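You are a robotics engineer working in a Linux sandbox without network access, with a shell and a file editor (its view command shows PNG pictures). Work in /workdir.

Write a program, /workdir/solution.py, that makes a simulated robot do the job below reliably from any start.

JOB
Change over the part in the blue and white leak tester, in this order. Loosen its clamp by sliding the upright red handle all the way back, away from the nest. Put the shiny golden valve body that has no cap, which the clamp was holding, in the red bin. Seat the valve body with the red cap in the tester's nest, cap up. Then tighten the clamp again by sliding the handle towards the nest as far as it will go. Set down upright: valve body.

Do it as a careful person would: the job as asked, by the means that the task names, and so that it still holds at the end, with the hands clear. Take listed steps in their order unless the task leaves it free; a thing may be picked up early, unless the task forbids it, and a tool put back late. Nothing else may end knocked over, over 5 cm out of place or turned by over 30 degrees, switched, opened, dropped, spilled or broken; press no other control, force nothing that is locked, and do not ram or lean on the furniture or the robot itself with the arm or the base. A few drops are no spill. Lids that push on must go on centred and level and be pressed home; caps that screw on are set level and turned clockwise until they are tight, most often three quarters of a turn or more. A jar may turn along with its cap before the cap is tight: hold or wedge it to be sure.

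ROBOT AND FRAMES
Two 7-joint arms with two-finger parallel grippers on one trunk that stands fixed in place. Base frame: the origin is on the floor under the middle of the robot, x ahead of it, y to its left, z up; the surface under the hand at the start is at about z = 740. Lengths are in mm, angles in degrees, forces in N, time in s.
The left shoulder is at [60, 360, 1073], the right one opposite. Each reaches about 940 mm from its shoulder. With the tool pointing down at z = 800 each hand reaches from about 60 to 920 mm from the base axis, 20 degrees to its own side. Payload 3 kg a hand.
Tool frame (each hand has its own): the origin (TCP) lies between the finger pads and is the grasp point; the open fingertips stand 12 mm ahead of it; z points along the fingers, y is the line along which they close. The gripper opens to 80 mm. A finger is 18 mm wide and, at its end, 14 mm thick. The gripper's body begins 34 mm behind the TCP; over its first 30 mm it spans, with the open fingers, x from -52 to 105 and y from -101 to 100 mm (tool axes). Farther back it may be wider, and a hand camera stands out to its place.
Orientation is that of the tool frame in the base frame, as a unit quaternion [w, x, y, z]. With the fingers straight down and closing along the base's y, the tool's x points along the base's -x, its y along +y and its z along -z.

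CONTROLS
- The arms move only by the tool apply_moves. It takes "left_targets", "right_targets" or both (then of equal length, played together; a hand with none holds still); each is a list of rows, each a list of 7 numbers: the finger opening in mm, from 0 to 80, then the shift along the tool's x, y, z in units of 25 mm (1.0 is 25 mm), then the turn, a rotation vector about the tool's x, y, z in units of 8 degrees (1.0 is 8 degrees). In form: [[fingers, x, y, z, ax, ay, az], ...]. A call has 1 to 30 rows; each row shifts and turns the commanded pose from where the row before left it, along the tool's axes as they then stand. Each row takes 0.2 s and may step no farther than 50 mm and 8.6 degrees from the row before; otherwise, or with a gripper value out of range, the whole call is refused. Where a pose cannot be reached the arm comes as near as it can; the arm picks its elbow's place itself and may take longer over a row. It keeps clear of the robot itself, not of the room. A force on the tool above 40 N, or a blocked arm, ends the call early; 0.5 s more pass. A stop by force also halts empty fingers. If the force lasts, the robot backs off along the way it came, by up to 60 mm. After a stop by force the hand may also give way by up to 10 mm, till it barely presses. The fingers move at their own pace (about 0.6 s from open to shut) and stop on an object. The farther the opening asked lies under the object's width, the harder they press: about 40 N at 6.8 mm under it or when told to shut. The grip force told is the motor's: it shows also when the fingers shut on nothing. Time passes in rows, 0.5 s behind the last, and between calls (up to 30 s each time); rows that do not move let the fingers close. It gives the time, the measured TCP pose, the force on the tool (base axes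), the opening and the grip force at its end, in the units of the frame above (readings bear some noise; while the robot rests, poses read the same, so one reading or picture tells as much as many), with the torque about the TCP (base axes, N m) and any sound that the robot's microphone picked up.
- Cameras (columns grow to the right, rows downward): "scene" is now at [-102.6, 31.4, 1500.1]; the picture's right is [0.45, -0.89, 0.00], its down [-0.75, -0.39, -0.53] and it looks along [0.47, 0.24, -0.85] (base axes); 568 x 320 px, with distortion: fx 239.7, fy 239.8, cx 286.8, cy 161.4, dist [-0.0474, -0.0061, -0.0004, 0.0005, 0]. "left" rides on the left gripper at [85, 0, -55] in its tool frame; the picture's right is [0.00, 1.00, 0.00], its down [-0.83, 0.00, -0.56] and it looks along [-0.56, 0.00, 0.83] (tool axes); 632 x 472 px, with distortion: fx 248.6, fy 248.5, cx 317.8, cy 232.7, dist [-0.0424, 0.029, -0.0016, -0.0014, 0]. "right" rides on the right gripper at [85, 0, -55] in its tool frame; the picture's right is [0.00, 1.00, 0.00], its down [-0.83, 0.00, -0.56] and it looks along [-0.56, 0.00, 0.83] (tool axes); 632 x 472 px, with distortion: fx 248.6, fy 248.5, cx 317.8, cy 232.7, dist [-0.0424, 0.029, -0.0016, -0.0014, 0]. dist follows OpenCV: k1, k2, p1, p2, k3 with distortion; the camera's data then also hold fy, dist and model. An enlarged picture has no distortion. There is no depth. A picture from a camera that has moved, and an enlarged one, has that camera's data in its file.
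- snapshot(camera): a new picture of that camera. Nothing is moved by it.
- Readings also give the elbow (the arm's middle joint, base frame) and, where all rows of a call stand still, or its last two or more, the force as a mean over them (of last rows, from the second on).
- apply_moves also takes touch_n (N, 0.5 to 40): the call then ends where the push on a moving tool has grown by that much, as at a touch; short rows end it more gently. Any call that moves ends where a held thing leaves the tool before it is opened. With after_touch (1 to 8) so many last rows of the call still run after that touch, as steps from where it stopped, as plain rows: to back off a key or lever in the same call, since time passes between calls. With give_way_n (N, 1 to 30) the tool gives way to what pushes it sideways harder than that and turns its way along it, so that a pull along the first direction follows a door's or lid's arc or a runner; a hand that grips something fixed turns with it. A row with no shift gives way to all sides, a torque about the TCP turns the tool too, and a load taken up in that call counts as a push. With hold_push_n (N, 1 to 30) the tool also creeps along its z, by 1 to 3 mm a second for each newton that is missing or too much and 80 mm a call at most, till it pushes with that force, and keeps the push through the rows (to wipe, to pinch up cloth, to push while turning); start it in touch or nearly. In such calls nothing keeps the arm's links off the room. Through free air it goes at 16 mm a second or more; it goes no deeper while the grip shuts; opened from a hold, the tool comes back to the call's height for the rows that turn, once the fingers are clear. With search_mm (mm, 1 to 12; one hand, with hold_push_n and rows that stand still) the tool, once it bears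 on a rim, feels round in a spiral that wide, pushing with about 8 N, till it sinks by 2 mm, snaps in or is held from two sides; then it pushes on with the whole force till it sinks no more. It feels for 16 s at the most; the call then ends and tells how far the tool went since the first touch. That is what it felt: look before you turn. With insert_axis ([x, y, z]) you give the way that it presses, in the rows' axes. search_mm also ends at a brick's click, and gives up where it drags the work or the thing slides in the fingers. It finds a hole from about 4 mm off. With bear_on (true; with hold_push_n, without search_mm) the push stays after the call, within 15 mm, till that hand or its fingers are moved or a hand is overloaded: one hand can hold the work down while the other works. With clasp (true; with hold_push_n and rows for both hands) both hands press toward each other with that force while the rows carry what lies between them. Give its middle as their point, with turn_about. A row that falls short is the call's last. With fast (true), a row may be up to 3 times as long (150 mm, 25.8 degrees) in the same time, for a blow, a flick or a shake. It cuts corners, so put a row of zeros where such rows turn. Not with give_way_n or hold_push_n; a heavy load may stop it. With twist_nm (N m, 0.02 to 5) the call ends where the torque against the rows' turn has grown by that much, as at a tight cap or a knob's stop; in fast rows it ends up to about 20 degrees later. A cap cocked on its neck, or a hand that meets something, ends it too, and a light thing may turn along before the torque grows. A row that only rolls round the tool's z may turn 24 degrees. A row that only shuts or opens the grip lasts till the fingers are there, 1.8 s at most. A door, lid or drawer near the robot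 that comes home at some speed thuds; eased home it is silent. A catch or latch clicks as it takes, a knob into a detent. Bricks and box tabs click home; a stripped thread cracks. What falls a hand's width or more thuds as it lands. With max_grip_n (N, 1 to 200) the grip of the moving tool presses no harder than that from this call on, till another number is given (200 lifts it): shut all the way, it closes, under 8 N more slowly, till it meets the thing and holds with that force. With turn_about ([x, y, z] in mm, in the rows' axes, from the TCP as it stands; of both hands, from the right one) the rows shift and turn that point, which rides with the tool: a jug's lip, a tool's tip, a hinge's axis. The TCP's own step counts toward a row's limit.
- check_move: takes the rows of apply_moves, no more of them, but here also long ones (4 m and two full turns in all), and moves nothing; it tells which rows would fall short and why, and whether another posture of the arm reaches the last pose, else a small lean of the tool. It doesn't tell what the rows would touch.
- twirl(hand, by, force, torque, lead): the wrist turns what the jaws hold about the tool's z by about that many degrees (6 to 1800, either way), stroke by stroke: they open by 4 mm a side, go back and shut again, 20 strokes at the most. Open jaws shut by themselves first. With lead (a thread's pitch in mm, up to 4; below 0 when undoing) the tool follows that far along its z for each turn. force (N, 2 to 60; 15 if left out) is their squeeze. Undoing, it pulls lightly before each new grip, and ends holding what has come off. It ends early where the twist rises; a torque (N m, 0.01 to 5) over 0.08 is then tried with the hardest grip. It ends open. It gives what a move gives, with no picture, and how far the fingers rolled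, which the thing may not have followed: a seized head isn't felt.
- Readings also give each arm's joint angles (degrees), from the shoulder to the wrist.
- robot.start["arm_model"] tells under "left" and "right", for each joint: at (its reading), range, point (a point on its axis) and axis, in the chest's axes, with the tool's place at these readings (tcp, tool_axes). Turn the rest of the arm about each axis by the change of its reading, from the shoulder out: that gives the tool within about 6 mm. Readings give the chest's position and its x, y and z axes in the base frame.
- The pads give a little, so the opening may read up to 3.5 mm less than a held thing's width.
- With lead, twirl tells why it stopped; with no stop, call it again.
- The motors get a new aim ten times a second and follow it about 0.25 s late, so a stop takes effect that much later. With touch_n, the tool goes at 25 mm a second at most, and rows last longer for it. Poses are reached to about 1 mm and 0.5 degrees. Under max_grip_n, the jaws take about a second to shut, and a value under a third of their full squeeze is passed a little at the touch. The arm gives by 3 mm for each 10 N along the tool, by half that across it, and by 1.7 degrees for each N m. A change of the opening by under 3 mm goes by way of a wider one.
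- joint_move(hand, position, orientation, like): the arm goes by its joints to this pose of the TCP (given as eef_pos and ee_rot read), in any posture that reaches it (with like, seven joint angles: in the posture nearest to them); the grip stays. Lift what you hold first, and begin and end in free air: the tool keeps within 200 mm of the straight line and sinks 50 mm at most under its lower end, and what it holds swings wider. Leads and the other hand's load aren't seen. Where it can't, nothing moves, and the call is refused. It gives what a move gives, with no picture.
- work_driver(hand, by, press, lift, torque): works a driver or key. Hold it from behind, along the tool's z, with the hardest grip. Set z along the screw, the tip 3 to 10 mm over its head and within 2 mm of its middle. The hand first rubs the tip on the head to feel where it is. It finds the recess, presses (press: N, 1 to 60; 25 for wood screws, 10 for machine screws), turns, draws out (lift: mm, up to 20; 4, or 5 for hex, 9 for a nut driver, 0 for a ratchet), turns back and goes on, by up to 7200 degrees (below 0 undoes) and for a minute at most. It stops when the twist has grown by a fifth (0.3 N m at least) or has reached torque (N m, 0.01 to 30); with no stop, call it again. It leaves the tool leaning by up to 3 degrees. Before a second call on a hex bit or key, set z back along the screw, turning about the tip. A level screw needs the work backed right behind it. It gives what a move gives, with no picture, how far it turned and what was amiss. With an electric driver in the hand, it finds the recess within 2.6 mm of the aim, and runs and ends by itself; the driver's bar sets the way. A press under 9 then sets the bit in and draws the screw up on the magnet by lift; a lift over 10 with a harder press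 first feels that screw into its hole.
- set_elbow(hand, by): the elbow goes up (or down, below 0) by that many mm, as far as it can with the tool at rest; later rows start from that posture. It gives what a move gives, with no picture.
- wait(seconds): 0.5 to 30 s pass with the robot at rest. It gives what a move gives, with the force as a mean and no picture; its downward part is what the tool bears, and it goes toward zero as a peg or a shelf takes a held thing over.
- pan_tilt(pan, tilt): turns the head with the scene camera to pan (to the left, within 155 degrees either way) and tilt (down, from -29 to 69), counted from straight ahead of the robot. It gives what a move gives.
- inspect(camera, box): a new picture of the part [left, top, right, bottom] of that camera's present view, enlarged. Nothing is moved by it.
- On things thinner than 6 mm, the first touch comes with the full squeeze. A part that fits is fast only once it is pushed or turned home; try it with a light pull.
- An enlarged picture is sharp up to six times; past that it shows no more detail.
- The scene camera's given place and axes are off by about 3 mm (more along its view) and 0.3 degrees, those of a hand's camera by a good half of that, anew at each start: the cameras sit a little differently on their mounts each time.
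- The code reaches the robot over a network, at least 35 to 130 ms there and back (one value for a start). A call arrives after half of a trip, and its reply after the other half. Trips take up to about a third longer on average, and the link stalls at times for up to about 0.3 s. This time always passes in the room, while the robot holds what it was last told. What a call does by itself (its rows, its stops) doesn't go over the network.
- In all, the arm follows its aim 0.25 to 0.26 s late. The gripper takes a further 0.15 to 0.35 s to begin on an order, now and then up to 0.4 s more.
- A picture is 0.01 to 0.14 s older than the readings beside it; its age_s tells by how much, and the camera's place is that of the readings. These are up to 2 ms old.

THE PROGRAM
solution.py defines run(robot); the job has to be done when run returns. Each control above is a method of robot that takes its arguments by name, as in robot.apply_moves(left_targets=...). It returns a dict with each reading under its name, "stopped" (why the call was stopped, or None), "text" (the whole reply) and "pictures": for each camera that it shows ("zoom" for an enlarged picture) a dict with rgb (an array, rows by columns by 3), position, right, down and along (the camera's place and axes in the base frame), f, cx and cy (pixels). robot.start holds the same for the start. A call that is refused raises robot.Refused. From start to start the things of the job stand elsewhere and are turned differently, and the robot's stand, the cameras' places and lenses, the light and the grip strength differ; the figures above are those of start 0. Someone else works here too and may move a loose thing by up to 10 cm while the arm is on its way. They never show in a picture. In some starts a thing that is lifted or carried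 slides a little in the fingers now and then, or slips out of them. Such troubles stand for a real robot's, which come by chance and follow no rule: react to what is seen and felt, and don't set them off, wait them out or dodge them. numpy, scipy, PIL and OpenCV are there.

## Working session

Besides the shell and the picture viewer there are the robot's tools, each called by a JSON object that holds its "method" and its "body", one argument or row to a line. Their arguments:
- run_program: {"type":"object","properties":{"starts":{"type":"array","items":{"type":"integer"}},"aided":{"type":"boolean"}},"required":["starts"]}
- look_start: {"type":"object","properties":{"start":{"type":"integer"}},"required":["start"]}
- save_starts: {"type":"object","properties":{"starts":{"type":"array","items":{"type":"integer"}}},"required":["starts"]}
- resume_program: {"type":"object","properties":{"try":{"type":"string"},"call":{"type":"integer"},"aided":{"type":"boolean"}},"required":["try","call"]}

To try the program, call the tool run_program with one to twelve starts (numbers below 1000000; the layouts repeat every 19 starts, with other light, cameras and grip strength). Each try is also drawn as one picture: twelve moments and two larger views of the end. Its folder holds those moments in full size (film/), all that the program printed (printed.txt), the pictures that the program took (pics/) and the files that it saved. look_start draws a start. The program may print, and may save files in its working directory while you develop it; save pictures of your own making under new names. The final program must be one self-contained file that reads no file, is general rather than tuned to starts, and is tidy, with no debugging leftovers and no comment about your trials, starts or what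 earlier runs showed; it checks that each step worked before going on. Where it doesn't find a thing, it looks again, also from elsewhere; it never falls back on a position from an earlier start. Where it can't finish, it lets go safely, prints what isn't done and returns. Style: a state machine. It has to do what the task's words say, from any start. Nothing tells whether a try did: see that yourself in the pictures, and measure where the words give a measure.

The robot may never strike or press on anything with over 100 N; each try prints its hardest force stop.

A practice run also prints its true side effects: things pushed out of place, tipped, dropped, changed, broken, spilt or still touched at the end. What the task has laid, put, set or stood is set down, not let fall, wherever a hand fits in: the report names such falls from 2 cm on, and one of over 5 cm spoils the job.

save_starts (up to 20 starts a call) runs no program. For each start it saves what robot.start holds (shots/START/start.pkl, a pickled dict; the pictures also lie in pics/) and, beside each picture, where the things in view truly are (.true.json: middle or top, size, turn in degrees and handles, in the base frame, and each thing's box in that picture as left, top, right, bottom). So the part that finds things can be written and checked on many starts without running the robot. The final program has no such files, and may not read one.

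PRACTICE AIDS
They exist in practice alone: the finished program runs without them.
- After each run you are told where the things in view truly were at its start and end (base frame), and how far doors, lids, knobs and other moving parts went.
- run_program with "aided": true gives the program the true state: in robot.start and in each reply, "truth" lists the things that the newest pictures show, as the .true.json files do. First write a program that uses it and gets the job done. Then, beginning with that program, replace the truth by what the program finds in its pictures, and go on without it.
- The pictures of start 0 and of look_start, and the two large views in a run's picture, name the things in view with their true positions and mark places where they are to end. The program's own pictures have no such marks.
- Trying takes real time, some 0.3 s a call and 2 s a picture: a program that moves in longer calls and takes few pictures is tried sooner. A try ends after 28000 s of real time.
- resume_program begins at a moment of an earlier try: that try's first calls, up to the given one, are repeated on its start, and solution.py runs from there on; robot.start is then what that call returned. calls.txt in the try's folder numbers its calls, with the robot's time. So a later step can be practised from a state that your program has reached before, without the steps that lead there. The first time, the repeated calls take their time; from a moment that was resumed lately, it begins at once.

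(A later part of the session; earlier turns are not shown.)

{"method": "run_program", "body": {
  "starts": [71,72,73,74,75,76,77,78,79,80,81,82],
  "aided": false
}}

```text
start 71: the program ran to its end; ended at 144 s after 89 calls; force stops 0; side effects: none; picture: runs/053_start71/film.png
truly, at the start (base frame, mm): tester clamp middle [740.0, 45.0, 811.0], slid to 27.0 (shut 0.0, open 35.0); cracked valve body middle [740.0, 135.0, 795.0], turned -90.0 degrees; scrap bin middle [524.0, -37.0, 770.0], turned 9.0 degrees; capped valve body middle [400.0, 80.0, 767.0], turned -90.0 degrees; leak tester nest top [740.0, 135.0, 768.0], turned -90.0 degrees; press lever middle [812.0, -240.0, 1095.0], turned to -0.0 degrees (shut 0.0, open 100.0); press ram middle [800.0, -190.0, 966.0], slid to 0.0 (shut 0.0, open 42.0); air valve lever middle [850.0, 124.0, 924.0], turned to 0.0 degrees (shut 0.0, open 90.0); marking punch middle [800.0, -190.0, 867.0], slid to -0.0 (shut 0.0, open 5.0); brass valve blank middle [595.0, 400.0, 771.0], turned -88.0 degrees; rework bin middle [530.0, -250.0, 770.0], turned -88.0 degrees; finished parts tray middle [555.0, 200.0, 750.0], turned -90.0 degrees; bench scale tare button middle [739.0, 425.0, 759.0], slid to -0.0 (shut 0.0, open 2.0); brass valve blank middle [525.0, 470.0, 771.0], turned -96.0 degrees; test button middle [850.0, 30.0, 897.0], slid to -0.0 (shut 0.0, open 4.0); blank tray middle [560.0, 470.0, 750.0], turned -90.0 degrees
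truly, at the end (base frame, mm): tester clamp middle [740.0, 50.0, 811.0], slid to 32.5 (shut 0.0, open 35.0); cracked valve body middle [524.0, -35.0, 771.0], turned -120.0 degrees; scrap bin middle [524.0, -37.0, 770.0], turned 9.0 degrees; capped valve body middle [738.0, 138.0, 795.0], turned -90.0 degrees; leak tester nest top [740.0, 135.0, 768.0], turned -90.0 degrees; red dust cap middle [738.0, 132.0, 819.0], turned -90.0 degrees; air valve lever middle [850.0, 124.0, 924.0], turned to 0.0 degrees (shut 0.0, open 90.0); test button middle [850.0, 30.0, 897.0], slid to -0.0 (shut 0.0, open 4.0); finished parts tray middle [555.0, 200.0, 750.0], turned -90.0 degrees; small spray bottle trigger middle [295.0, -670.0, 920.0], turned to -0.0 degrees (shut 0.0, open 20.0); press ram middle [800.0, -190.0, 966.0], slid to 0.0 (shut 0.0, open 42.0); marking punch middle [800.0, -190.0, 867.0], slid to -0.0 (shut 0.0, open 5.0); small spray bottle middle [300.0, -640.0, 852.0], turned 80.0 degrees; thread plug gauge middle [890.0, 300.0, 753.0], turned -82.0 degrees; brass valve blank middle [595.0, 400.0, 771.0], turned -88.0 degrees; bench scale tare button middle [739.0, 425.0, 759.0], slid to -0.0 (shut 0.0, open 2.0)
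truly, parts that move: tester clamp slides from 0 (shut) to 35 (open) mm: 27 at the start, -0 to 32.5 on the way, 32.5 at the end; press lever turns from 0 (shut) to 100 (open) degrees: -0 at the start, -0 to -0 on the way, -0 at the end; press ram slides from 0 (shut) to 42 (open) mm: 0 at the start, 0 to 0 on the way, 0 at the end; air valve lever turns from 0 (shut) to 90 (open) degrees: 0 at the start, 0 to 0 on the way, 0 at the end; marking punch slides from 0 (shut) to 5 (open) mm: -0 at the start, -0 to -0 on the way, -0 at the end; bench scale tare button slides from 0 (shut) to 2 (open) mm: -0 at the start, -0 to -0 on the way, -0 at the end; test button slides from 0 (shut) to 4 (open) mm: -0 at the start, -0 to -0 on the way, -0 at the end; small spray bottle trigger turns from 0 (shut) to 20 (open) degrees: -0 at the start, -0 to -0 on the way, -0 at the end
The changeover is done.

start 72: the program ran to its end; ended at 146 s after 99 calls; force stops 0; side effects: none; picture: runs/053_start72/film.png
truly, at the start (base frame, mm): tester clamp middle [740.0, 95.0, 811.0], slid to 27.0 (shut 0.0, open 35.0); cracked valve body middle [740.0, 185.0, 795.0], turned -90.0 degrees; scrap bin middle [326.0, -8.0, 770.0], turned 99.0 degrees; capped valve body middle [400.0, 130.0, 767.0], turned -90.0 degrees; leak tester nest top [740.0, 185.0, 768.0], turned -90.0 degrees; rework bin middle [530.0, -200.0, 770.0], turned -88.0 degrees; press ram middle [800.0, -140.0, 966.0], slid to 0.0 (shut 0.0, open 42.0); press lever middle [812.0, -190.0, 1095.0], turned to -0.0 degrees (shut 0.0, open 100.0); brass valve blank middle [595.0, 450.0, 771.0], turned -88.0 degrees; finished parts tray middle [555.0, 250.0, 750.0], turned -90.0 degrees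; air valve lever middle [850.0, 174.0, 924.0], turned to 0.0 degrees (shut 0.0, open 90.0); marking punch middle [800.0, -140.0, 867.0], slid to -0.0 (shut 0.0, open 5.0); sponge middle [530.0, -380.0, 756.0]; brass valve blank middle [525.0, 520.0, 771.0], turned -96.0 degrees; red dust cap middle [400.0, 124.0, 791.0], turned -90.0 degrees; blank tray middle [560.0, 520.0, 750.0], turned -90.0 degrees
truly, at the end (base frame, mm): tester clamp middle [740.0, 100.0, 811.0], slid to 32.5 (shut 0.0, open 35.0); cracked valve body middle [326.0, -12.0, 771.0], turned -149.0 degrees; scrap bin middle [326.0, -8.0, 770.0], turned 99.0 degrees; capped valve body middle [739.0, 188.0, 795.0], turned -90.0 degrees; leak tester nest top [740.0, 185.0, 768.0], turned -90.0 degrees; red dust cap middle [739.0, 182.0, 819.0], turned -90.0 degrees; air valve lever middle [850.0, 174.0, 924.0], turned to 0.0 degrees (shut 0.0, open 90.0); test button middle [850.0, 80.0, 897.0], slid to -0.0 (shut 0.0, open 4.0); finished parts tray middle [555.0, 250.0, 750.0], turned -90.0 degrees; small spray bottle trigger middle [295.0, -620.0, 920.0], turned to -0.0 degrees (shut 0.0, open 20.0); press ram middle [800.0, -140.0, 966.0], slid to 0.0 (shut 0.0, open 42.0); marking punch middle [800.0, -140.0, 867.0], slid to -0.0 (shut 0.0, open 5.0); small spray bottle middle [300.0, -590.0, 852.0], turned 80.0 degrees; thread plug gauge middle [890.0, 350.0, 753.0], turned -82.0 degrees; brass valve blank middle [595.0, 450.0, 771.0], turned -88.0 degrees; bench scale tare button middle [739.0, 475.0, 759.0], slid to -0.0 (shut 0.0, open 2.0)
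truly, parts that move: tester clamp slides from 0 (shut) to 35 (open) mm: 27 at the start, -0 to 32.5 on the way, 32.5 at the end; press ram slides from 0 (shut) to 42 (open) mm: 0 at the start, 0 to 0 on the way, 0 at the end; press lever turns from 0 (shut) to 100 (open) degrees: -0 at the start, -0 to -0 on the way, -0 at the end; air valve lever turns from 0 (shut) to 90 (open) degrees: 0 at the start, 0 to 0 on the way, 0 at the end; marking punch slides from 0 (shut) to 5 (open) mm: -0 at the start, -0 to -0 on the way, -0 at the end; small spray bottle trigger turns from 0 (shut) to 20 (open) degrees: -0 at the start, -0 to -0 on the way, -0 at the end; bench scale tare button slides from 0 (shut) to 2 (open) mm: -0 at the start, -0 to -0 on the way, -0 at the end; test button slides from 0 (shut) to 4 (open) mm: -0 at the start, -0 to -0 on the way, -0 at the end
The changeover is done.

start 73: the program ran to its end; ended at 148 s after 97 calls; force stops 0; side effects: none; picture: runs/053_start73/film.png
truly, at the start (base frame, mm): tester clamp middle [790.0, -5.0, 811.0], slid to 27.0 (shut 0.0, open 35.0); cracked valve body middle [790.0, 85.0, 795.0], turned -90.0 degrees; scrap bin middle [376.0, -178.0, 770.0], turned -171.0 degrees; capped valve body middle [450.0, 30.0, 767.0], turned -90.0 degrees; leak tester nest top [790.0, 85.0, 768.0], turned -90.0 degrees; red dust cap middle [450.0, 24.0, 791.0], turned -90.0 degrees; rework bin middle [580.0, -300.0, 770.0], turned -88.0 degrees; finished parts tray middle [605.0, 150.0, 750.0], turned -90.0 degrees; press lever middle [862.0, -290.0, 1095.0], turned to -0.0 degrees (shut 0.0, open 100.0); press ram middle [850.0, -240.0, 966.0], slid to 0.0 (shut 0.0, open 42.0); brass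 valve blank middle [645.0, 350.0, 771.0], turned -88.0 degrees; sponge middle [580.0, -480.0, 756.0]; air valve lever middle [900.0, 74.0, 924.0], turned to 0.0 degrees (shut 0.0, open 90.0); brass valve blank middle [575.0, 420.0, 771.0], turned -96.0 degrees; marking punch middle [850.0, -240.0, 867.0], slid to -0.0 (shut 0.0, open 5.0)
truly, at the end (base frame, mm): tester clamp middle [790.0, 0.0, 811.0], slid to 32.5 (shut 0.0, open 35.0); cracked valve body middle [374.0, -179.0, 771.0], turned -121.0 degrees; scrap bin middle [376.0, -178.0, 770.0], turned -171.0 degrees; capped valve body middle [789.0, 88.0, 795.0], turned -90.0 degrees; leak tester nest top [790.0, 85.0, 768.0], turned -90.0 degrees; red dust cap middle [789.0, 82.0, 819.0], turned -90.0 degrees; air valve lever middle [900.0, 74.0, 924.0], turned to 0.0 degrees (shut 0.0, open 90.0); test button middle [900.0, -20.0, 897.0], slid to -0.0 (shut 0.0, open 4.0); finished parts tray middle [605.0, 150.0, 750.0], turned -90.0 degrees; press ram middle [850.0, -240.0, 966.0], slid to 0.0 (shut 0.0, open 42.0); marking punch middle [850.0, -240.0, 867.0], slid to -0.0 (shut 0.0, open 5.0); small spray bottle trigger middle [345.0, -720.0, 920.0], turned to -0.0 degrees (shut 0.0, open 20.0); thread plug gauge middle [940.0, 250.0, 753.0], turned -82.0 degrees; small spray bottle middle [350.0, -690.0, 852.0], turned 80.0 degrees; brass valve blank middle [645.0, 350.0, 771.0], turned -88.0 degrees; bench scale tare button middle [789.0, 375.0, 759.0], slid to -0.0 (shut 0.0, open 2.0)
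truly, parts that move: tester clamp slides from 0 (shut) to 35 (open) mm: 27 at the start, -0 to 32.5 on the way, 32.5 at the end; press lever turns from 0 (shut) to 100 (open) degrees: -0 at the start, -0 to -0 on the way, -0 at the end; press ram slides from 0 (shut) to 42 (open) mm: 0 at the start, 0 to 0 on the way, 0 at the end; air valve lever turns from 0 (shut) to 90 (open) degrees: 0 at the start, 0 to 0 on the way, 0 at the end; marking punch slides from 0 (shut) to 5 (open) mm: -0 at the start, -0 to -0 on the way, -0 at the end; small spray bottle trigger turns from 0 (shut) to 20 (open) degrees: -0 at the start, -0 to -0 on the way, -0 at the end; test button slides from 0 (shut) to 4 (open) mm: -0 at the start, -0 to -0 on the way, -0 at the end; bench scale tare button slides from 0 (shut) to 2 (open) mm: -0 at the start, -0 to -0 on the way, -0 at the end
The changeover is done.

start 74: the program ran to its end; ended at 150 s after 94 calls; force stops 0; side effects: none; picture: runs/053_start74/film.png
truly, at the start (base frame, mm): tester clamp middle [740.0, 45.0, 811.0], slid to 27.0 (shut 0.0, open 35.0); cracked valve body middle [740.0, 135.0, 795.0], turned -90.0 degrees; scrap bin middle [403.0, -81.0, 770.0], turned -123.0 degrees; capped valve body middle [400.0, 80.0, 767.0], turned -90.0 degrees; leak tester nest top [740.0, 135.0, 768.0], turned -90.0 degrees; press lever middle [812.0, -240.0, 1095.0], turned to -0.0 degrees (shut 0.0, open 100.0); press ram middle [800.0, -190.0, 966.0], slid to 0.0 (shut 0.0, open 42.0); marking punch middle [800.0, -190.0, 867.0], slid to -0.0 (shut 0.0, open 5.0); air valve lever middle [850.0, 124.0, 924.0], turned to 0.0 degrees (shut 0.0, open 90.0); rework bin middle [530.0, -250.0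, 770.0], turned -88.0 degrees; deburring brush middle [870.0, -430.0, 883.0], turned to 0.0 degrees (shut 0.0, open 360.0); finished parts tray middle [555.0, 200.0, 750.0], turned -90.0 degrees; brush switch middle [747.0, -430.0, 780.0], turned to -30.0 degrees (shut -30.0, open 30.0); test button middle [850.0, 30.0, 897.0], slid to -0.0 (shut 0.0, open 4.0); brass valve blank middle [595.0, 400.0, 771.0], turned -88.0 degrees; sponge middle [530.0, -430.0, 756.0]
truly, at the end (base frame, mm): tester clamp middle [740.0, 50.0, 811.0], slid to 32.5 (shut 0.0, open 35.0); cracked valve body middle [405.0, -81.0, 771.0], turned -59.0 degrees; scrap bin middle [403.0, -81.0, 770.0], turned -123.0 degrees; capped valve body middle [740.0, 138.0, 795.0], turned -90.0 degrees; leak tester nest top [740.0, 135.0, 768.0], turned -90.0 degrees; red dust cap middle [740.0, 132.0, 819.0], turned -90.0 degrees; air valve lever middle [850.0, 124.0, 924.0], turned to 0.0 degrees (shut 0.0, open 90.0); test button middle [850.0, 30.0, 897.0], slid to -0.0 (shut 0.0, open 4.0); finished parts tray middle [555.0, 200.0, 750.0], turned -90.0 degrees; press ram middle [800.0, -190.0, 966.0], slid to 0.0 (shut 0.0, open 42.0); marking punch middle [800.0, -190.0, 867.0], slid to -0.0 (shut 0.0, open 5.0); thread plug gauge middle [890.0, 300.0, 753.0], turned -82.0 degrees; small spray bottle middle [300.0, -640.0, 852.0], turned 80.0 degrees; brass valve blank middle [595.0, 400.0, 771.0], turned -88.0 degrees; press lever middle [812.0, -240.0, 1095.0], turned to -0.0 degrees (shut 0.0, open 100.0); bench scale tare button middle [739.0, 425.0, 759.0], slid to -0.0 (shut 0.0, open 2.0)
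truly, parts that move: tester clamp slides from 0 (shut) to 35 (open) mm: 27 at the start, -0 to 32.5 on the way, 32.5 at the end; press lever turns from 0 (shut) to 100 (open) degrees: -0 at the start, -0 to -0 on the way, -0 at the end; press ram slides from 0 (shut) to 42 (open) mm: 0 at the start, 0 to 0 on the way, 0 at the end; marking punch slides from 0 (shut) to 5 (open) mm: -0 at the start, -0 to -0 on the way, -0 at the end; air valve lever turns from 0 (shut) to 90 (open) degrees: 0 at the start, 0 to 0 on the way, 0 at the end; deburring brush turns from 0 (shut) to 360 (open) degrees: 0 at the start, 0 to 0 on the way, 0 at the end; brush switch turns from -30 (shut) to 30 (open) degrees: -30 at the start, -30 to -30 on the way, -30 at the end; test button slides from 0 (shut) to 4 (open) mm: -0 at the start, -0 to -0 on the way, -0 at the end
The changeover is done.

start 75: the program ran to its end; ended at 160 s after 97 calls; force stops 0; side effects: none; picture: runs/053_start75/film.png
truly, at the start (base frame, mm): tester clamp middle [740.0, -5.0, 811.0], slid to 27.0 (shut 0.0, open 35.0); cracked valve body middle [740.0, 85.0, 795.0], turned -90.0 degrees; scrap bin middle [678.0, -151.0, 770.0], turned -90.0 degrees; capped valve body middle [400.0, 30.0, 767.0], turned -90.0 degrees; leak tester nest top [740.0, 85.0, 768.0], turned -90.0 degrees; press lever middle [812.0, -290.0, 1095.0], turned to -0.0 degrees (shut 0.0, open 100.0); press ram middle [800.0, -240.0, 966.0], slid to 0.0 (shut 0.0, open 42.0); marking punch middle [800.0, -240.0, 867.0], slid to -0.0 (shut 0.0, open 5.0); rework bin middle [530.0, -300.0, 770.0], turned -88.0 degrees; finished parts tray middle [555.0, 150.0, 750.0], turned -90.0 degrees;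 brass valve blank middle [595.0, 350.0, 771.0], turned -88.0 degrees; red dust cap middle [400.0, 24.0, 791.0], turned -90.0 degrees; brass valve blank middle [525.0, 420.0, 771.0], turned -96.0 degrees; test button middle [850.0, -20.0, 897.0], slid to -0.0 (shut 0.0, open 4.0); air valve lever middle [850.0, 74.0, 924.0], turned to 0.0 degrees (shut 0.0, open 90.0); sponge middle [530.0, -480.0, 756.0]
truly, at the end (base frame, mm): tester clamp middle [740.0, 0.0, 811.0], slid to 32.5 (shut 0.0, open 35.0); cracked valve body middle [662.0, -149.0, 771.0], turned -150.0 degrees; scrap bin middle [678.0, -151.0, 770.0], turned -90.0 degrees; capped valve body middle [739.0, 88.0, 795.0], turned -90.0 degrees; leak tester nest top [740.0, 85.0, 768.0], turned -90.0 degrees; red dust cap middle [739.0, 82.0, 819.0], turned -90.0 degrees; air valve lever middle [850.0, 74.0, 924.0], turned to 0.0 degrees (shut 0.0, open 90.0); test button middle [850.0, -20.0, 897.0], slid to -0.0 (shut 0.0, open 4.0); finished parts tray middle [555.0, 150.0, 750.0], turned -90.0 degrees; press ram middle [800.0, -240.0, 966.0], slid to 0.0 (shut 0.0, open 42.0); marking punch middle [800.0, -240.0, 867.0], slid to -0.0 (shut 0.0, open 5.0); thread plug gauge middle [890.0, 250.0, 753.0], turned -82.0 degrees; brass valve blank middle [595.0, 350.0, 771.0], turned -88.0 degrees; small spray bottle middle [300.0, -690.0, 852.0], turned 80.0 degrees; press lever middle [812.0, -290.0, 1095.0], turned to -0.0 degrees (shut 0.0, open 100.0); bench scale tare button middle [739.0, 375.0, 759.0], slid to -0.0 (shut 0.0, open 2.0)
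truly, parts that move: tester clamp slides from 0 (shut) to 35 (open) mm: 27 at the start, -0 to 32.5 on the way, 32.5 at the end; press lever turns from 0 (shut) to 100 (open) degrees: -0 at the start, -0 to -0 on the way, -0 at the end; press ram slides from 0 (shut) to 42 (open) mm: 0 at the start, 0 to 0 on the way, 0 at the end; marking punch slides from 0 (shut) to 5 (open) mm: -0 at the start, -0 to -0 on the way, -0 at the end; test button slides from 0 (shut) to 4 (open) mm: -0 at the start, -0 to -0 on the way, -0 at the end; air valve lever turns from 0 (shut) to 90 (open) degrees: 0 at the start, 0 to 0 on the way, 0 at the end; bench scale tare button slides from 0 (shut) to 2 (open) mm: -0 at the start, -0 to -0 on the way, -0 at the end; brush switch turns from -30 (shut) to 30 (open) degrees: -30 at the start, -30 to -30 on the way, -30 at the end
The changeover is done.

start 76: the program ran to its end; ended at 141 s after 93 calls; force stops 0; side effects: none; picture: runs/053_start76/film.png
truly, at the start (base frame, mm): tester clamp middle [790.0, 95.0, 811.0], slid to 27.0 (shut 0.0, open 35.0); cracked valve body middle [790.0, 185.0, 795.0], turned -90.0 degrees; scrap bin middle [522.0, -14.0, 770.0], turned 132.0 degrees; capped valve body middle [450.0, 130.0, 767.0], turned -90.0 degrees; leak tester nest top [790.0, 185.0, 768.0], turned -90.0 degrees; rework bin middle [580.0, -200.0, 770.0], turned -88.0 degrees; press lever middle [862.0, -190.0, 1095.0], turned to -0.0 degrees (shut 0.0, open 100.0); press ram middle [850.0, -140.0, 966.0], slid to 0.0 (shut 0.0, open 42.0); brass valve blank middle [645.0, 450.0, 771.0], turned -88.0 degrees; finished parts tray middle [605.0, 250.0, 750.0], turned -90.0 degrees; marking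 punch middle [850.0, -140.0, 867.0], slid to -0.0 (shut 0.0, open 5.0); air valve lever middle [900.0, 174.0, 924.0], turned to 0.0 degrees (shut 0.0, open 90.0); red dust cap middle [450.0, 124.0, 791.0], turned -90.0 degrees; brass valve blank middle [575.0, 520.0, 771.0], turned -96.0 degrees; sponge middle [580.0, -380.0, 756.0]; blank tray middle [610.0, 520.0, 750.0], turned -90.0 degrees
truly, at the end (base frame, mm): tester clamp middle [790.0, 100.0, 811.0], slid to 32.5 (shut 0.0, open 35.0); cracked valve body middle [521.0, -12.0, 771.0], turned -59.0 degrees; scrap bin middle [522.0, -14.0, 770.0], turned 132.0 degrees; capped valve body middle [790.0, 188.0, 795.0], turned -90.0 degrees; leak tester nest top [790.0, 185.0, 768.0], turned -90.0 degrees; red dust cap middle [790.0, 182.0, 819.0], turned -90.0 degrees; air valve lever middle [900.0, 174.0, 924.0], turned to 0.0 degrees (shut 0.0, open 90.0); test button middle [900.0, 80.0, 897.0], slid to -0.0 (shut 0.0, open 4.0); small spray bottle trigger middle [345.0, -620.0, 920.0], turned to -0.0 degrees (shut 0.0, open 20.0); finished parts tray middle [605.0, 250.0, 750.0], turned -90.0 degrees; press ram middle [850.0, -140.0, 966.0], slid to 0.0 (shut 0.0, open 42.0); marking punch middle [850.0, -140.0, 867.0], slid to -0.0 (shut 0.0, open 5.0); small spray bottle middle [350.0, -590.0, 852.0], turned 80.0 degrees; thread plug gauge middle [940.0, 350.0, 753.0], turned -82.0 degrees; brass valve blank middle [645.0, 450.0, 771.0], turned -88.0 degrees; bench scale tare button middle [789.0, 475.0, 759.0], slid to -0.0 (shut 0.0, open 2.0)
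truly, parts that move: tester clamp slides from 0 (shut) to 35 (open) mm: 27 at the start, -0 to 32.5 on the way, 32.5 at the end; press lever turns from 0 (shut) to 100 (open) degrees: -0 at the start, -0 to -0 on the way, -0 at the end; press ram slides from 0 (shut) to 42 (open) mm: 0 at the start, 0 to 0 on the way, 0 at the end; marking punch slides from 0 (shut) to 5 (open) mm: -0 at the start, -0 to -0 on the way, -0 at the end; air valve lever turns from 0 (shut) to 90 (open) degrees: 0 at the start, 0 to 0 on the way, 0 at the end; small spray bottle trigger turns from 0 (shut) to 20 (open) degrees: -0 at the start, -0 to -0 on the way, -0 at the end; bench scale tare button slides from 0 (shut) to 2 (open) mm: -0 at the start, -0 to -0 on the way, -0 at the end; test button slides from 0 (shut) to 4 (open) mm: -0 at the start, -0 to -0 on the way, -0 at the end
The changeover is done.

start 77: the program ran to its end; ended at 151 s after 97 calls; force stops 0; side effects: none; picture: runs/053_start77/film.png
truly, at the start (base frame, mm): tester clamp middle [740.0, 45.0, 811.0], slid to 27.0 (shut 0.0, open 35.0); cracked valve body middle [740.0, 135.0, 795.0], turned -90.0 degrees; scrap bin middle [396.0, -59.0, 770.0], turned 19.0 degrees; capped valve body middle [400.0, 80.0, 767.0], turned -90.0 degrees; leak tester nest top [740.0, 135.0, 768.0], turned -90.0 degrees; press lever middle [812.0, -240.0, 1095.0], turned to -0.0 degrees (shut 0.0, open 100.0); press ram middle [800.0, -190.0, 966.0], slid to 0.0 (shut 0.0, open 42.0); marking punch middle [800.0, -190.0, 867.0], slid to -0.0 (shut 0.0, open 5.0); rework bin middle [530.0, -250.0, 770.0], turned -88.0 degrees; air valve lever middle [850.0, 124.0, 924.0], turned to 0.0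 degrees (shut 0.0, open 90.0); sponge middle [530.0, -430.0, 756.0]; finished parts tray middle [555.0, 200.0, 750.0], turned -90.0 degrees; brush switch middle [747.0, -430.0, 780.0], turned to -30.0 degrees (shut -30.0, open 30.0); brass valve blank middle [595.0, 400.0, 771.0], turned -88.0 degrees; deburring brush middle [870.0, -430.0, 883.0], turned to 0.0 degrees (shut 0.0, open 360.0); test button middle [850.0, 30.0, 897.0], slid to -0.0 (shut 0.0, open 4.0)
truly, at the end (base frame, mm): tester clamp middle [740.0, 50.0, 811.0], slid to 32.5 (shut 0.0, open 35.0); cracked valve body middle [396.0, -57.0, 771.0], turned -120.0 degrees; scrap bin middle [396.0, -59.0, 770.0], turned 19.0 degrees; capped valve body middle [741.0, 138.0, 795.0], turned -90.0 degrees; leak tester nest top [740.0, 135.0, 768.0], turned -90.0 degrees; red dust cap middle [741.0, 132.0, 819.0], turned -90.0 degrees; air valve lever middle [850.0, 124.0, 924.0], turned to 0.0 degrees (shut 0.0, open 90.0); test button middle [850.0, 30.0, 897.0], slid to -0.0 (shut 0.0, open 4.0); finished parts tray middle [555.0, 200.0, 750.0], turned -90.0 degrees; small spray bottle trigger middle [295.0, -670.0, 920.0], turned to -0.0 degrees (shut 0.0, open 20.0); press ram middle [800.0, -190.0, 966.0], slid to 0.0 (shut 0.0, open 42.0); marking punch middle [800.0, -190.0, 867.0], slid to -0.0 (shut 0.0, open 5.0); small spray bottle middle [300.0, -640.0, 852.0], turned 80.0 degrees; thread plug gauge middle [890.0, 300.0, 753.0], turned -82.0 degrees; brass valve blank middle [595.0, 400.0, 771.0], turned -88.0 degrees; press lever middle [812.0, -240.0, 1095.0], turned to -0.0 degrees (shut 0.0, open 100.0)
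truly, parts that move: tester clamp slides from 0 (shut) to 35 (open) mm: 27 at the start, -0 to 32.5 on the way, 32.5 at the end; press lever turns from 0 (shut) to 100 (open) degrees: -0 at the start, -0 to -0 on the way, -0 at the end; press ram slides from 0 (shut) to 42 (open) mm: 0 at the start, 0 to 0 on the way, 0 at the end; marking punch slides from 0 (shut) to 5 (open) mm: -0 at the start, -0 to -0 on the way, -0 at the end; air valve lever turns from 0 (shut) to 90 (open) degrees: 0 at the start, 0 to 0 on the way, 0 at the end; brush switch turns from -30 (shut) to 30 (open) degrees: -30 at the start, -30 to -30 on the way, -30 at the end; deburring brush turns from 0 (shut) to 360 (open) degrees: 0 at the start, 0 to 0 on the way, 0 at the end; test button slides from 0 (shut) to 4 (open) mm: -0 at the start, -0 to -0 on the way, -0 at the end
The changeover is done.

start 78: the program ran to its end; ended at 152 s after 97 calls; force stops 0; side effects: none; picture: runs/053_start78/film.png
truly, at the start (base frame, mm): tester clamp middle [740.0, 45.0, 811.0], slid to 27.0 (shut 0.0, open 35.0); cracked valve body middle [740.0, 135.0, 795.0], turned -90.0 degrees; scrap bin middle [346.0, -51.0, 770.0], turned 13.0 degrees; capped valve body middle [400.0, 80.0, 767.0], turned -90.0 degrees; leak tester nest top [740.0, 135.0, 768.0], turned -90.0 degrees; press lever middle [812.0, -240.0, 1095.0], turned to -0.0 degrees (shut 0.0, open 100.0); press ram middle [800.0, -190.0, 966.0], slid to 0.0 (shut 0.0, open 42.0); rework bin middle [530.0, -250.0, 770.0], turned -88.0 degrees; air valve lever middle [850.0, 124.0, 924.0], turned to 0.0 degrees (shut 0.0, open 90.0); marking punch middle [800.0, -190.0, 867.0], slid to -0.0 (shut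 0.0, open 5.0); finished parts tray middle [555.0, 200.0, 750.0], turned -90.0 degrees; brass valve blank middle [595.0, 400.0, 771.0], turned -88.0 degrees; red dust cap middle [400.0, 74.0, 791.0], turned -90.0 degrees; sponge middle [530.0, -430.0, 756.0]; brush switch middle [747.0, -430.0, 780.0], turned to -30.0 degrees (shut -30.0, open 30.0); brass valve blank middle [525.0, 470.0, 771.0], turned -96.0 degrees
truly, at the end (base frame, mm): tester clamp middle [740.0, 50.0, 811.0], slid to 32.5 (shut 0.0, open 35.0); cracked valve body middle [344.0, -52.0, 771.0], turned -120.0 degrees; scrap bin middle [346.0, -51.0, 770.0], turned 13.0 degrees; capped valve body middle [740.0, 138.0, 795.0], turned -90.0 degrees; leak tester nest top [740.0, 135.0, 768.0], turned -90.0 degrees; red dust cap middle [740.0, 132.0, 819.0], turned -90.0 degrees; air valve lever middle [850.0, 124.0, 924.0], turned to 0.0 degrees (shut 0.0, open 90.0); test button middle [850.0, 30.0, 897.0], slid to -0.0 (shut 0.0, open 4.0); finished parts tray middle [555.0, 200.0, 750.0], turned -90.0 degrees; small spray bottle trigger middle [295.0, -670.0, 920.0], turned to -0.0 degrees (shut 0.0, open 20.0); press ram middle [800.0, -190.0, 966.0], slid to 0.0 (shut 0.0, open 42.0); marking punch middle [800.0, -190.0, 867.0], slid to -0.0 (shut 0.0, open 5.0); thread plug gauge middle [890.0, 300.0, 753.0], turned -82.0 degrees; small spray bottle middle [300.0, -640.0, 852.0], turned 80.0 degrees; brass valve blank middle [595.0, 400.0, 771.0], turned -88.0 degrees; bench scale tare button middle [739.0, 425.0, 759.0], slid to -0.0 (shut 0.0, open 2.0)
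truly, parts that move: tester clamp slides from 0 (shut) to 35 (open) mm: 27 at the start, -0 to 32.5 on the way, 32.5 at the end; press lever turns from 0 (shut) to 100 (open) degrees: -0 at the start, -0 to -0 on the way, -0 at the end; press ram slides from 0 (shut) to 42 (open) mm: 0 at the start, 0 to 0 on the way, 0 at the end; air valve lever turns from 0 (shut) to 90 (open) degrees: 0 at the start, 0 to 0 on the way, 0 at the end; marking punch slides from 0 (shut) to 5 (open) mm: -0 at the start, -0 to -0 on the way, -0 at the end; brush switch turns from -30 (shut) to 30 (open) degrees: -30 at the start, -30 to -30 on the way, -30 at the end; small spray bottle trigger turns from 0 (shut) to 20 (open) degrees: -0 at the start, -0 to -0 on the way, -0 at the end; bench scale tare button slides from 0 (shut) to 2 (open) mm: -0 at the start, -0 to -0 on the way, -0 at the end
The changeover is done.

start 79: the program ran to its end; ended at 139 s after 89 calls; force stops 0; side effects: none; picture: runs/053_start79/film.png
truly, at the start (base frame, mm): tester clamp middle [740.0, -5.0, 811.0], slid to 27.0 (shut 0.0, open 35.0); cracked valve body middle [740.0, 85.0, 795.0], turned -90.0 degrees; scrap bin middle [607.0, -76.0, 770.0], turned 37.0 degrees; capped valve body middle [400.0, 30.0, 767.0], turned -90.0 degrees; leak tester nest top [740.0, 85.0, 768.0], turned -90.0 degrees; brass valve blank middle [595.0, 350.0, 771.0], turned -88.0 degrees; brass valve blank middle [525.0, 420.0, 771.0], turned -96.0 degrees; press lever middle [812.0, -290.0, 1095.0], turned to -0.0 degrees (shut 0.0, open 100.0); blank tray middle [560.0, 420.0, 750.0], turned -90.0 degrees; finished parts tray middle [555.0, 150.0, 750.0], turned -90.0 degrees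; bench scale tare button middle [739.0, 375.0, 759.0], slid to -0.0 (shut 0.0, open 2.0); press ram middle [800.0, -240.0, 966.0], slid to 0.0 (shut 0.0, open 42.0); brass valve blank middle [595.0, 490.0, 771.0], turned 93.0 degrees; rework bin middle [530.0, -300.0, 770.0], turned -88.0 degrees; brass valve blank middle [525.0, 490.0, 771.0], turned -86.0 degrees; air valve lever middle [850.0, 74.0, 924.0], turned to 0.0 degrees (shut 0.0, open 90.0)
truly, at the end (base frame, mm): tester clamp middle [740.0, 0.0, 811.0], slid to 32.5 (shut 0.0, open 35.0); cracked valve body middle [607.0, -77.0, 771.0], turned -60.0 degrees; scrap bin middle [607.0, -76.0, 770.0], turned 37.0 degrees; capped valve body middle [740.0, 88.0, 795.0], turned -90.0 degrees; leak tester nest top [740.0, 85.0, 768.0], turned -90.0 degrees; red dust cap middle [740.0, 82.0, 819.0], turned -90.0 degrees; air valve lever middle [850.0, 74.0, 924.0], turned to 0.0 degrees (shut 0.0, open 90.0); test button middle [850.0, -20.0, 897.0], slid to -0.0 (shut 0.0, open 4.0); finished parts tray middle [555.0, 150.0, 750.0], turned -90.0 degrees; press ram middle [800.0, -240.0, 966.0], slid to 0.0 (shut 0.0, open 42.0); marking punch middle [800.0, -240.0, 867.0], slid to -0.0 (shut 0.0, open 5.0); small spray bottle trigger middle [295.0, -720.0, 920.0], turned to -0.0 degrees (shut 0.0, open 20.0); thread plug gauge middle [890.0, 250.0, 753.0], turned -82.0 degrees; brass valve blank middle [595.0, 350.0, 771.0], turned -88.0 degrees; small spray bottle middle [300.0, -690.0, 852.0], turned 80.0 degrees; press lever middle [812.0, -290.0, 1095.0], turned to -0.0 degrees (shut 0.0, open 100.0)
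truly, parts that move: tester clamp slides from 0 (shut) to 35 (open) mm: 27 at the start, -0 to 32.5 on the way, 32.5 at the end; press lever turns from 0 (shut) to 100 (open) degrees: -0 at the start, -0 to -0 on the way, -0 at the end; bench scale tare button slides from 0 (shut) to 2 (open) mm: -0 at the start, -0 to -0 on the way, -0 at the end; press ram slides from 0 (shut) to 42 (open) mm: 0 at the start, 0 to 0 on the way, 0 at the end; air valve lever turns from 0 (shut) to 90 (open) degrees: 0 at the start, 0 to 0 on the way, 0 at the end; small spray bottle trigger turns from 0 (shut) to 20 (open) degrees: -0 at the start, -0 to -0 on the way, -0 at the end; test button slides from 0 (shut) to 4 (open) mm: -0 at the start, -0 to -0 on the way, -0 at the end; marking punch slides from 0 (shut) to 5 (open) mm: -0 at the start, -0 to -0 on the way, -0 at the end
The changeover is done.

start 80: the program ran to its end; ended at 141 s after 92 calls; force stops 0; side effects: none; picture: runs/053_start80/film.png
truly, at the start (base frame, mm): tester clamp middle [740.0, 45.0, 811.0], slid to 27.0 (shut 0.0, open 35.0); cracked valve body middle [740.0, 135.0, 795.0], turned -90.0 degrees; scrap bin middle [363.0, -240.0, 770.0], turned 114.0 degrees; capped valve body middle [400.0, 80.0, 767.0], turned -90.0 degrees; leak tester nest top [740.0, 135.0, 768.0], turned -90.0 degrees; finished parts tray middle [555.0, 200.0, 750.0], turned -90.0 degrees; press ram middle [800.0, -190.0, 966.0], slid to 0.0 (shut 0.0, open 42.0); press lever middle [812.0, -240.0, 1095.0], turned to -0.0 degrees (shut 0.0, open 100.0); red dust cap middle [400.0, 74.0, 791.0], turned -90.0 degrees; rework bin middle [530.0, -250.0, 770.0], turned -88.0 degrees;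 marking punch middle [800.0, -190.0, 867.0], slid to -0.0 (shut 0.0, open 5.0); brass valve blank middle [595.0, 400.0, 771.0], turned -88.0 degrees; air valve lever middle [850.0, 124.0, 924.0], turned to 0.0 degrees (shut 0.0, open 90.0); brass valve blank middle [525.0, 470.0, 771.0], turned -96.0 degrees; test button middle [850.0, 30.0, 897.0], slid to -0.0 (shut 0.0, open 4.0); blank tray middle [560.0, 470.0, 750.0], turned -90.0 degrees
truly, at the end (base frame, mm): tester clamp middle [740.0, 50.0, 811.0], slid to 32.5 (shut 0.0, open 35.0); cracked valve body middle [361.0, -241.0, 771.0], turned -29.0 degrees; scrap bin middle [363.0, -240.0, 770.0], turned 114.0 degrees; capped valve body middle [739.0, 138.0, 795.0], turned -90.0 degrees; leak tester nest top [740.0, 135.0, 768.0], turned -90.0 degrees; red dust cap middle [739.0, 132.0, 819.0], turned -90.0 degrees; air valve lever middle [850.0, 124.0, 924.0], turned to 0.0 degrees (shut 0.0, open 90.0); test button middle [850.0, 30.0, 897.0], slid to -0.0 (shut 0.0, open 4.0); finished parts tray middle [555.0, 200.0, 750.0], turned -90.0 degrees; small spray bottle trigger middle [295.0, -670.0, 920.0], turned to -0.0 degrees (shut 0.0, open 20.0); press ram middle [800.0, -190.0, 966.0], slid to 0.0 (shut 0.0, open 42.0); marking punch middle [800.0, -190.0, 867.0], slid to -0.0 (shut 0.0, open 5.0); small spray bottle middle [300.0, -640.0, 852.0], turned 80.0 degrees; thread plug gauge middle [890.0, 300.0, 753.0], turned -82.0 degrees; brass valve blank middle [595.0, 400.0, 771.0], turned -88.0 degrees; press lever middle [812.0, -240.0, 1095.0], turned to -0.0 degrees (shut 0.0, open 100.0)
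truly, parts that move: tester clamp slides from 0 (shut) to 35 (open) mm: 27 at the start, -0 to 32.5 on the way, 32.5 at the end; press ram slides from 0 (shut) to 42 (open) mm: 0 at the start, 0 to 0 on the way, 0 at the end; press lever turns from 0 (shut) to 100 (open) degrees: -0 at the start, -0 to -0 on the way, -0 at the end; marking punch slides from 0 (shut) to 5 (open) mm: -0 at the start, -0 to -0 on the way, -0 at the end; air valve lever turns from 0 (shut) to 90 (open) degrees: 0 at the start, 0 to 0 on the way, 0 at the end; test button slides from 0 (shut) to 4 (open) mm: -0 at the start, -0 to -0 on the way, -0 at the end; small spray bottle trigger turns from 0 (shut) to 20 (open) degrees: -0 at the start, -0 to -0 on the way, -0 at the end; bench scale tare button slides from 0 (shut) to 2 (open) mm: -0 at the start, -0 to -0 on the way, -0 at the end
The changeover is done.

start 81: the program ran to its end; ended at 144 s after 95 calls; force stops 0; side effects: none; picture: runs/053_start81/film.png
truly, at the start (base frame, mm): tester clamp middle [740.0, 45.0, 811.0], slid to 27.0 (shut 0.0, open 35.0); cracked valve body middle [740.0, 135.0, 795.0], turned -90.0 degrees; scrap bin middle [432.0, -77.0, 770.0], turned 86.0 degrees; capped valve body middle [400.0, 80.0, 767.0], turned -90.0 degrees; leak tester nest top [740.0, 135.0, 768.0], turned -90.0 degrees; brass valve blank middle [595.0, 400.0, 771.0], turned -88.0 degrees; press ram middle [800.0, -190.0, 966.0], slid to 0.0 (shut 0.0, open 42.0); press lever middle [812.0, -240.0, 1095.0], turned to -0.0 degrees (shut 0.0, open 100.0); finished parts tray middle [555.0, 200.0, 750.0], turned -90.0 degrees; air valve lever middle [850.0, 124.0, 924.0], turned to 0.0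 degrees (shut 0.0, open 90.0); rework bin middle [530.0, -250.0, 770.0], turned -88.0 degrees; bench scale tare button middle [739.0, 425.0, 759.0], slid to -0.0 (shut 0.0, open 2.0); brass valve blank middle [525.0, 470.0, 771.0], turned -96.0 degrees; marking punch middle [800.0, -190.0, 867.0], slid to -0.0 (shut 0.0, open 5.0); blank tray middle [560.0, 470.0, 750.0], turned -90.0 degrees; brass valve blank middle [595.0, 540.0, 771.0], turned 93.0 degrees
truly, at the end (base frame, mm): tester clamp middle [740.0, 50.0, 811.0], slid to 32.5 (shut 0.0, open 35.0); cracked valve body middle [433.0, -78.0, 771.0], turned -120.0 degrees; scrap bin middle [432.0, -77.0, 770.0], turned 86.0 degrees; capped valve body middle [739.0, 138.0, 795.0], turned -90.0 degrees; leak tester nest top [740.0, 135.0, 768.0], turned -90.0 degrees; red dust cap middle [739.0, 132.0, 819.0], turned -90.0 degrees; air valve lever middle [850.0, 124.0, 924.0], turned to 0.0 degrees (shut 0.0, open 90.0); test button middle [850.0, 30.0, 897.0], slid to -0.0 (shut 0.0, open 4.0); finished parts tray middle [555.0, 200.0, 750.0], turned -90.0 degrees; small spray bottle trigger middle [295.0, -670.0, 920.0], turned to -0.0 degrees (shut 0.0, open 20.0); press ram middle [800.0, -190.0, 966.0], slid to 0.0 (shut 0.0, open 42.0); marking punch middle [800.0, -190.0, 867.0], slid to -0.0 (shut 0.0, open 5.0); small spray bottle middle [300.0, -640.0, 852.0], turned 80.0 degrees; thread plug gauge middle [890.0, 300.0, 753.0], turned -82.0 degrees; brass valve blank middle [595.0, 400.0, 771.0], turned -88.0 degrees; press lever middle [812.0, -240.0, 1095.0], turned to -0.0 degrees (shut 0.0, open 100.0)
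truly, parts that move: tester clamp slides from 0 (shut) to 35 (open) mm: 27 at the start, -0 to 32.5 on the way, 32.5 at the end; press ram slides from 0 (shut) to 42 (open) mm: 0 at the start, 0 to 0 on the way, 0 at the end; press lever turns from 0 (shut) to 100 (open) degrees: -0 at the start, -0 to -0 on the way, -0 at the end; air valve lever turns from 0 (shut) to 90 (open) degrees: 0 at the start, 0 to 0 on the way, 0 at the end; bench scale tare button slides from 0 (shut) to 2 (open) mm: -0 at the start, -0 to -0 on the way, -0 at the end; marking punch slides from 0 (shut) to 5 (open) mm: -0 at the start, -0 to -0 on the way, -0 at the end; test button slides from 0 (shut) to 4 (open) mm: -0 at the start, -0 to -0 on the way, -0 at the end; small spray bottle trigger turns from 0 (shut) to 20 (open) degrees: -0 at the start, -0 to -0 on the way, -0 at the end
The changeover is done.

start 82: the program ran to its end; ended at 147 s after 95 calls; force stops 0; side effects: none; picture: runs/053_start82/film.png
truly, at the start (base frame, mm): tester clamp middle [740.0, 45.0, 811.0], slid to 27.0 (shut 0.0, open 35.0); cracked valve body middle [740.0, 135.0, 795.0], turned -90.0 degrees; scrap bin middle [334.0, -53.0, 770.0], turned -154.0 degrees; capped valve body middle [400.0, 80.0, 767.0], turned -90.0 degrees; leak tester nest top [740.0, 135.0, 768.0], turned -90.0 degrees; rework bin middle [530.0, -250.0, 770.0], turned -88.0 degrees; press ram middle [800.0, -190.0, 966.0], slid to 0.0 (shut 0.0, open 42.0); finished parts tray middle [555.0, 200.0, 750.0], turned -90.0 degrees; red dust cap middle [400.0, 74.0, 791.0], turned -90.0 degrees; press lever middle [812.0, -240.0, 1095.0], turned to -0.0 degrees (shut 0.0, open 100.0);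 marking punch middle [800.0, -190.0, 867.0], slid to -0.0 (shut 0.0, open 5.0); sponge middle [530.0, -430.0, 756.0]; brass valve blank middle [595.0, 400.0, 771.0], turned -88.0 degrees; air valve lever middle [850.0, 124.0, 924.0], turned to 0.0 degrees (shut 0.0, open 90.0); brass valve blank middle [525.0, 470.0, 771.0], turned -96.0 degrees; brush switch middle [747.0, -430.0, 780.0], turned to -30.0 degrees (shut -30.0, open 30.0)
truly, at the end (base frame, mm): tester clamp middle [740.0, 50.0, 811.0], slid to 32.5 (shut 0.0, open 35.0); cracked valve body middle [333.0, -56.0, 771.0], turned -59.0 degrees; scrap bin middle [334.0, -53.0, 770.0], turned -155.0 degrees; capped valve body middle [739.0, 138.0, 795.0], turned -90.0 degrees; leak tester nest top [740.0, 135.0, 768.0], turned -90.0 degrees; red dust cap middle [739.0, 132.0, 819.0], turned -90.0 degrees; air valve lever middle [850.0, 124.0, 924.0], turned to 0.0 degrees (shut 0.0, open 90.0); test button middle [850.0, 30.0, 897.0], slid to -0.0 (shut 0.0, open 4.0); finished parts tray middle [555.0, 200.0, 750.0], turned -90.0 degrees; small spray bottle trigger middle [295.0, -670.0, 920.0], turned to -0.0 degrees (shut 0.0, open 20.0); press ram middle [800.0, -190.0, 966.0], slid to 0.0 (shut 0.0, open 42.0); marking punch middle [800.0, -190.0, 867.0], slid to -0.0 (shut 0.0, open 5.0); small spray bottle middle [300.0, -640.0, 852.0], turned 80.0 degrees; thread plug gauge middle [890.0, 300.0, 753.0], turned -82.0 degrees; brass valve blank middle [595.0, 400.0, 771.0], turned -88.0 degrees; press lever middle [812.0, -240.0, 1095.0], turned to -0.0 degrees (shut 0.0, open 100.0)
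truly, parts that move: tester clamp slides from 0 (shut) to 35 (open) mm: 27 at the start, -0 to 32.5 on the way, 32.5 at the end; press ram slides from 0 (shut) to 42 (open) mm: 0 at the start, 0 to 0 on the way, 0 at the end; press lever turns from 0 (shut) to 100 (open) degrees: -0 at the start, -0 to -0 on the way, -0 at the end; marking punch slides from 0 (shut) to 5 (open) mm: -0 at the start, -0 to -0 on the way, -0 at the end; air valve lever turns from 0 (shut) to 90 (open) degrees: 0 at the start, 0 to 0 on the way, 0 at the end; brush switch turns from -30 (shut) to 30 (open) degrees: -30 at the start, -30 to -30 on the way, -30 at the end; small spray bottle trigger turns from 0 (shut) to 20 (open) degrees: -0 at the start, -0 to -0 on the way, -0 at the end; test button slides from 0 (shut) to 4 (open) mm: -0 at the start, -0 to -0 on the way, -0 at the end
The changeover is done.
```

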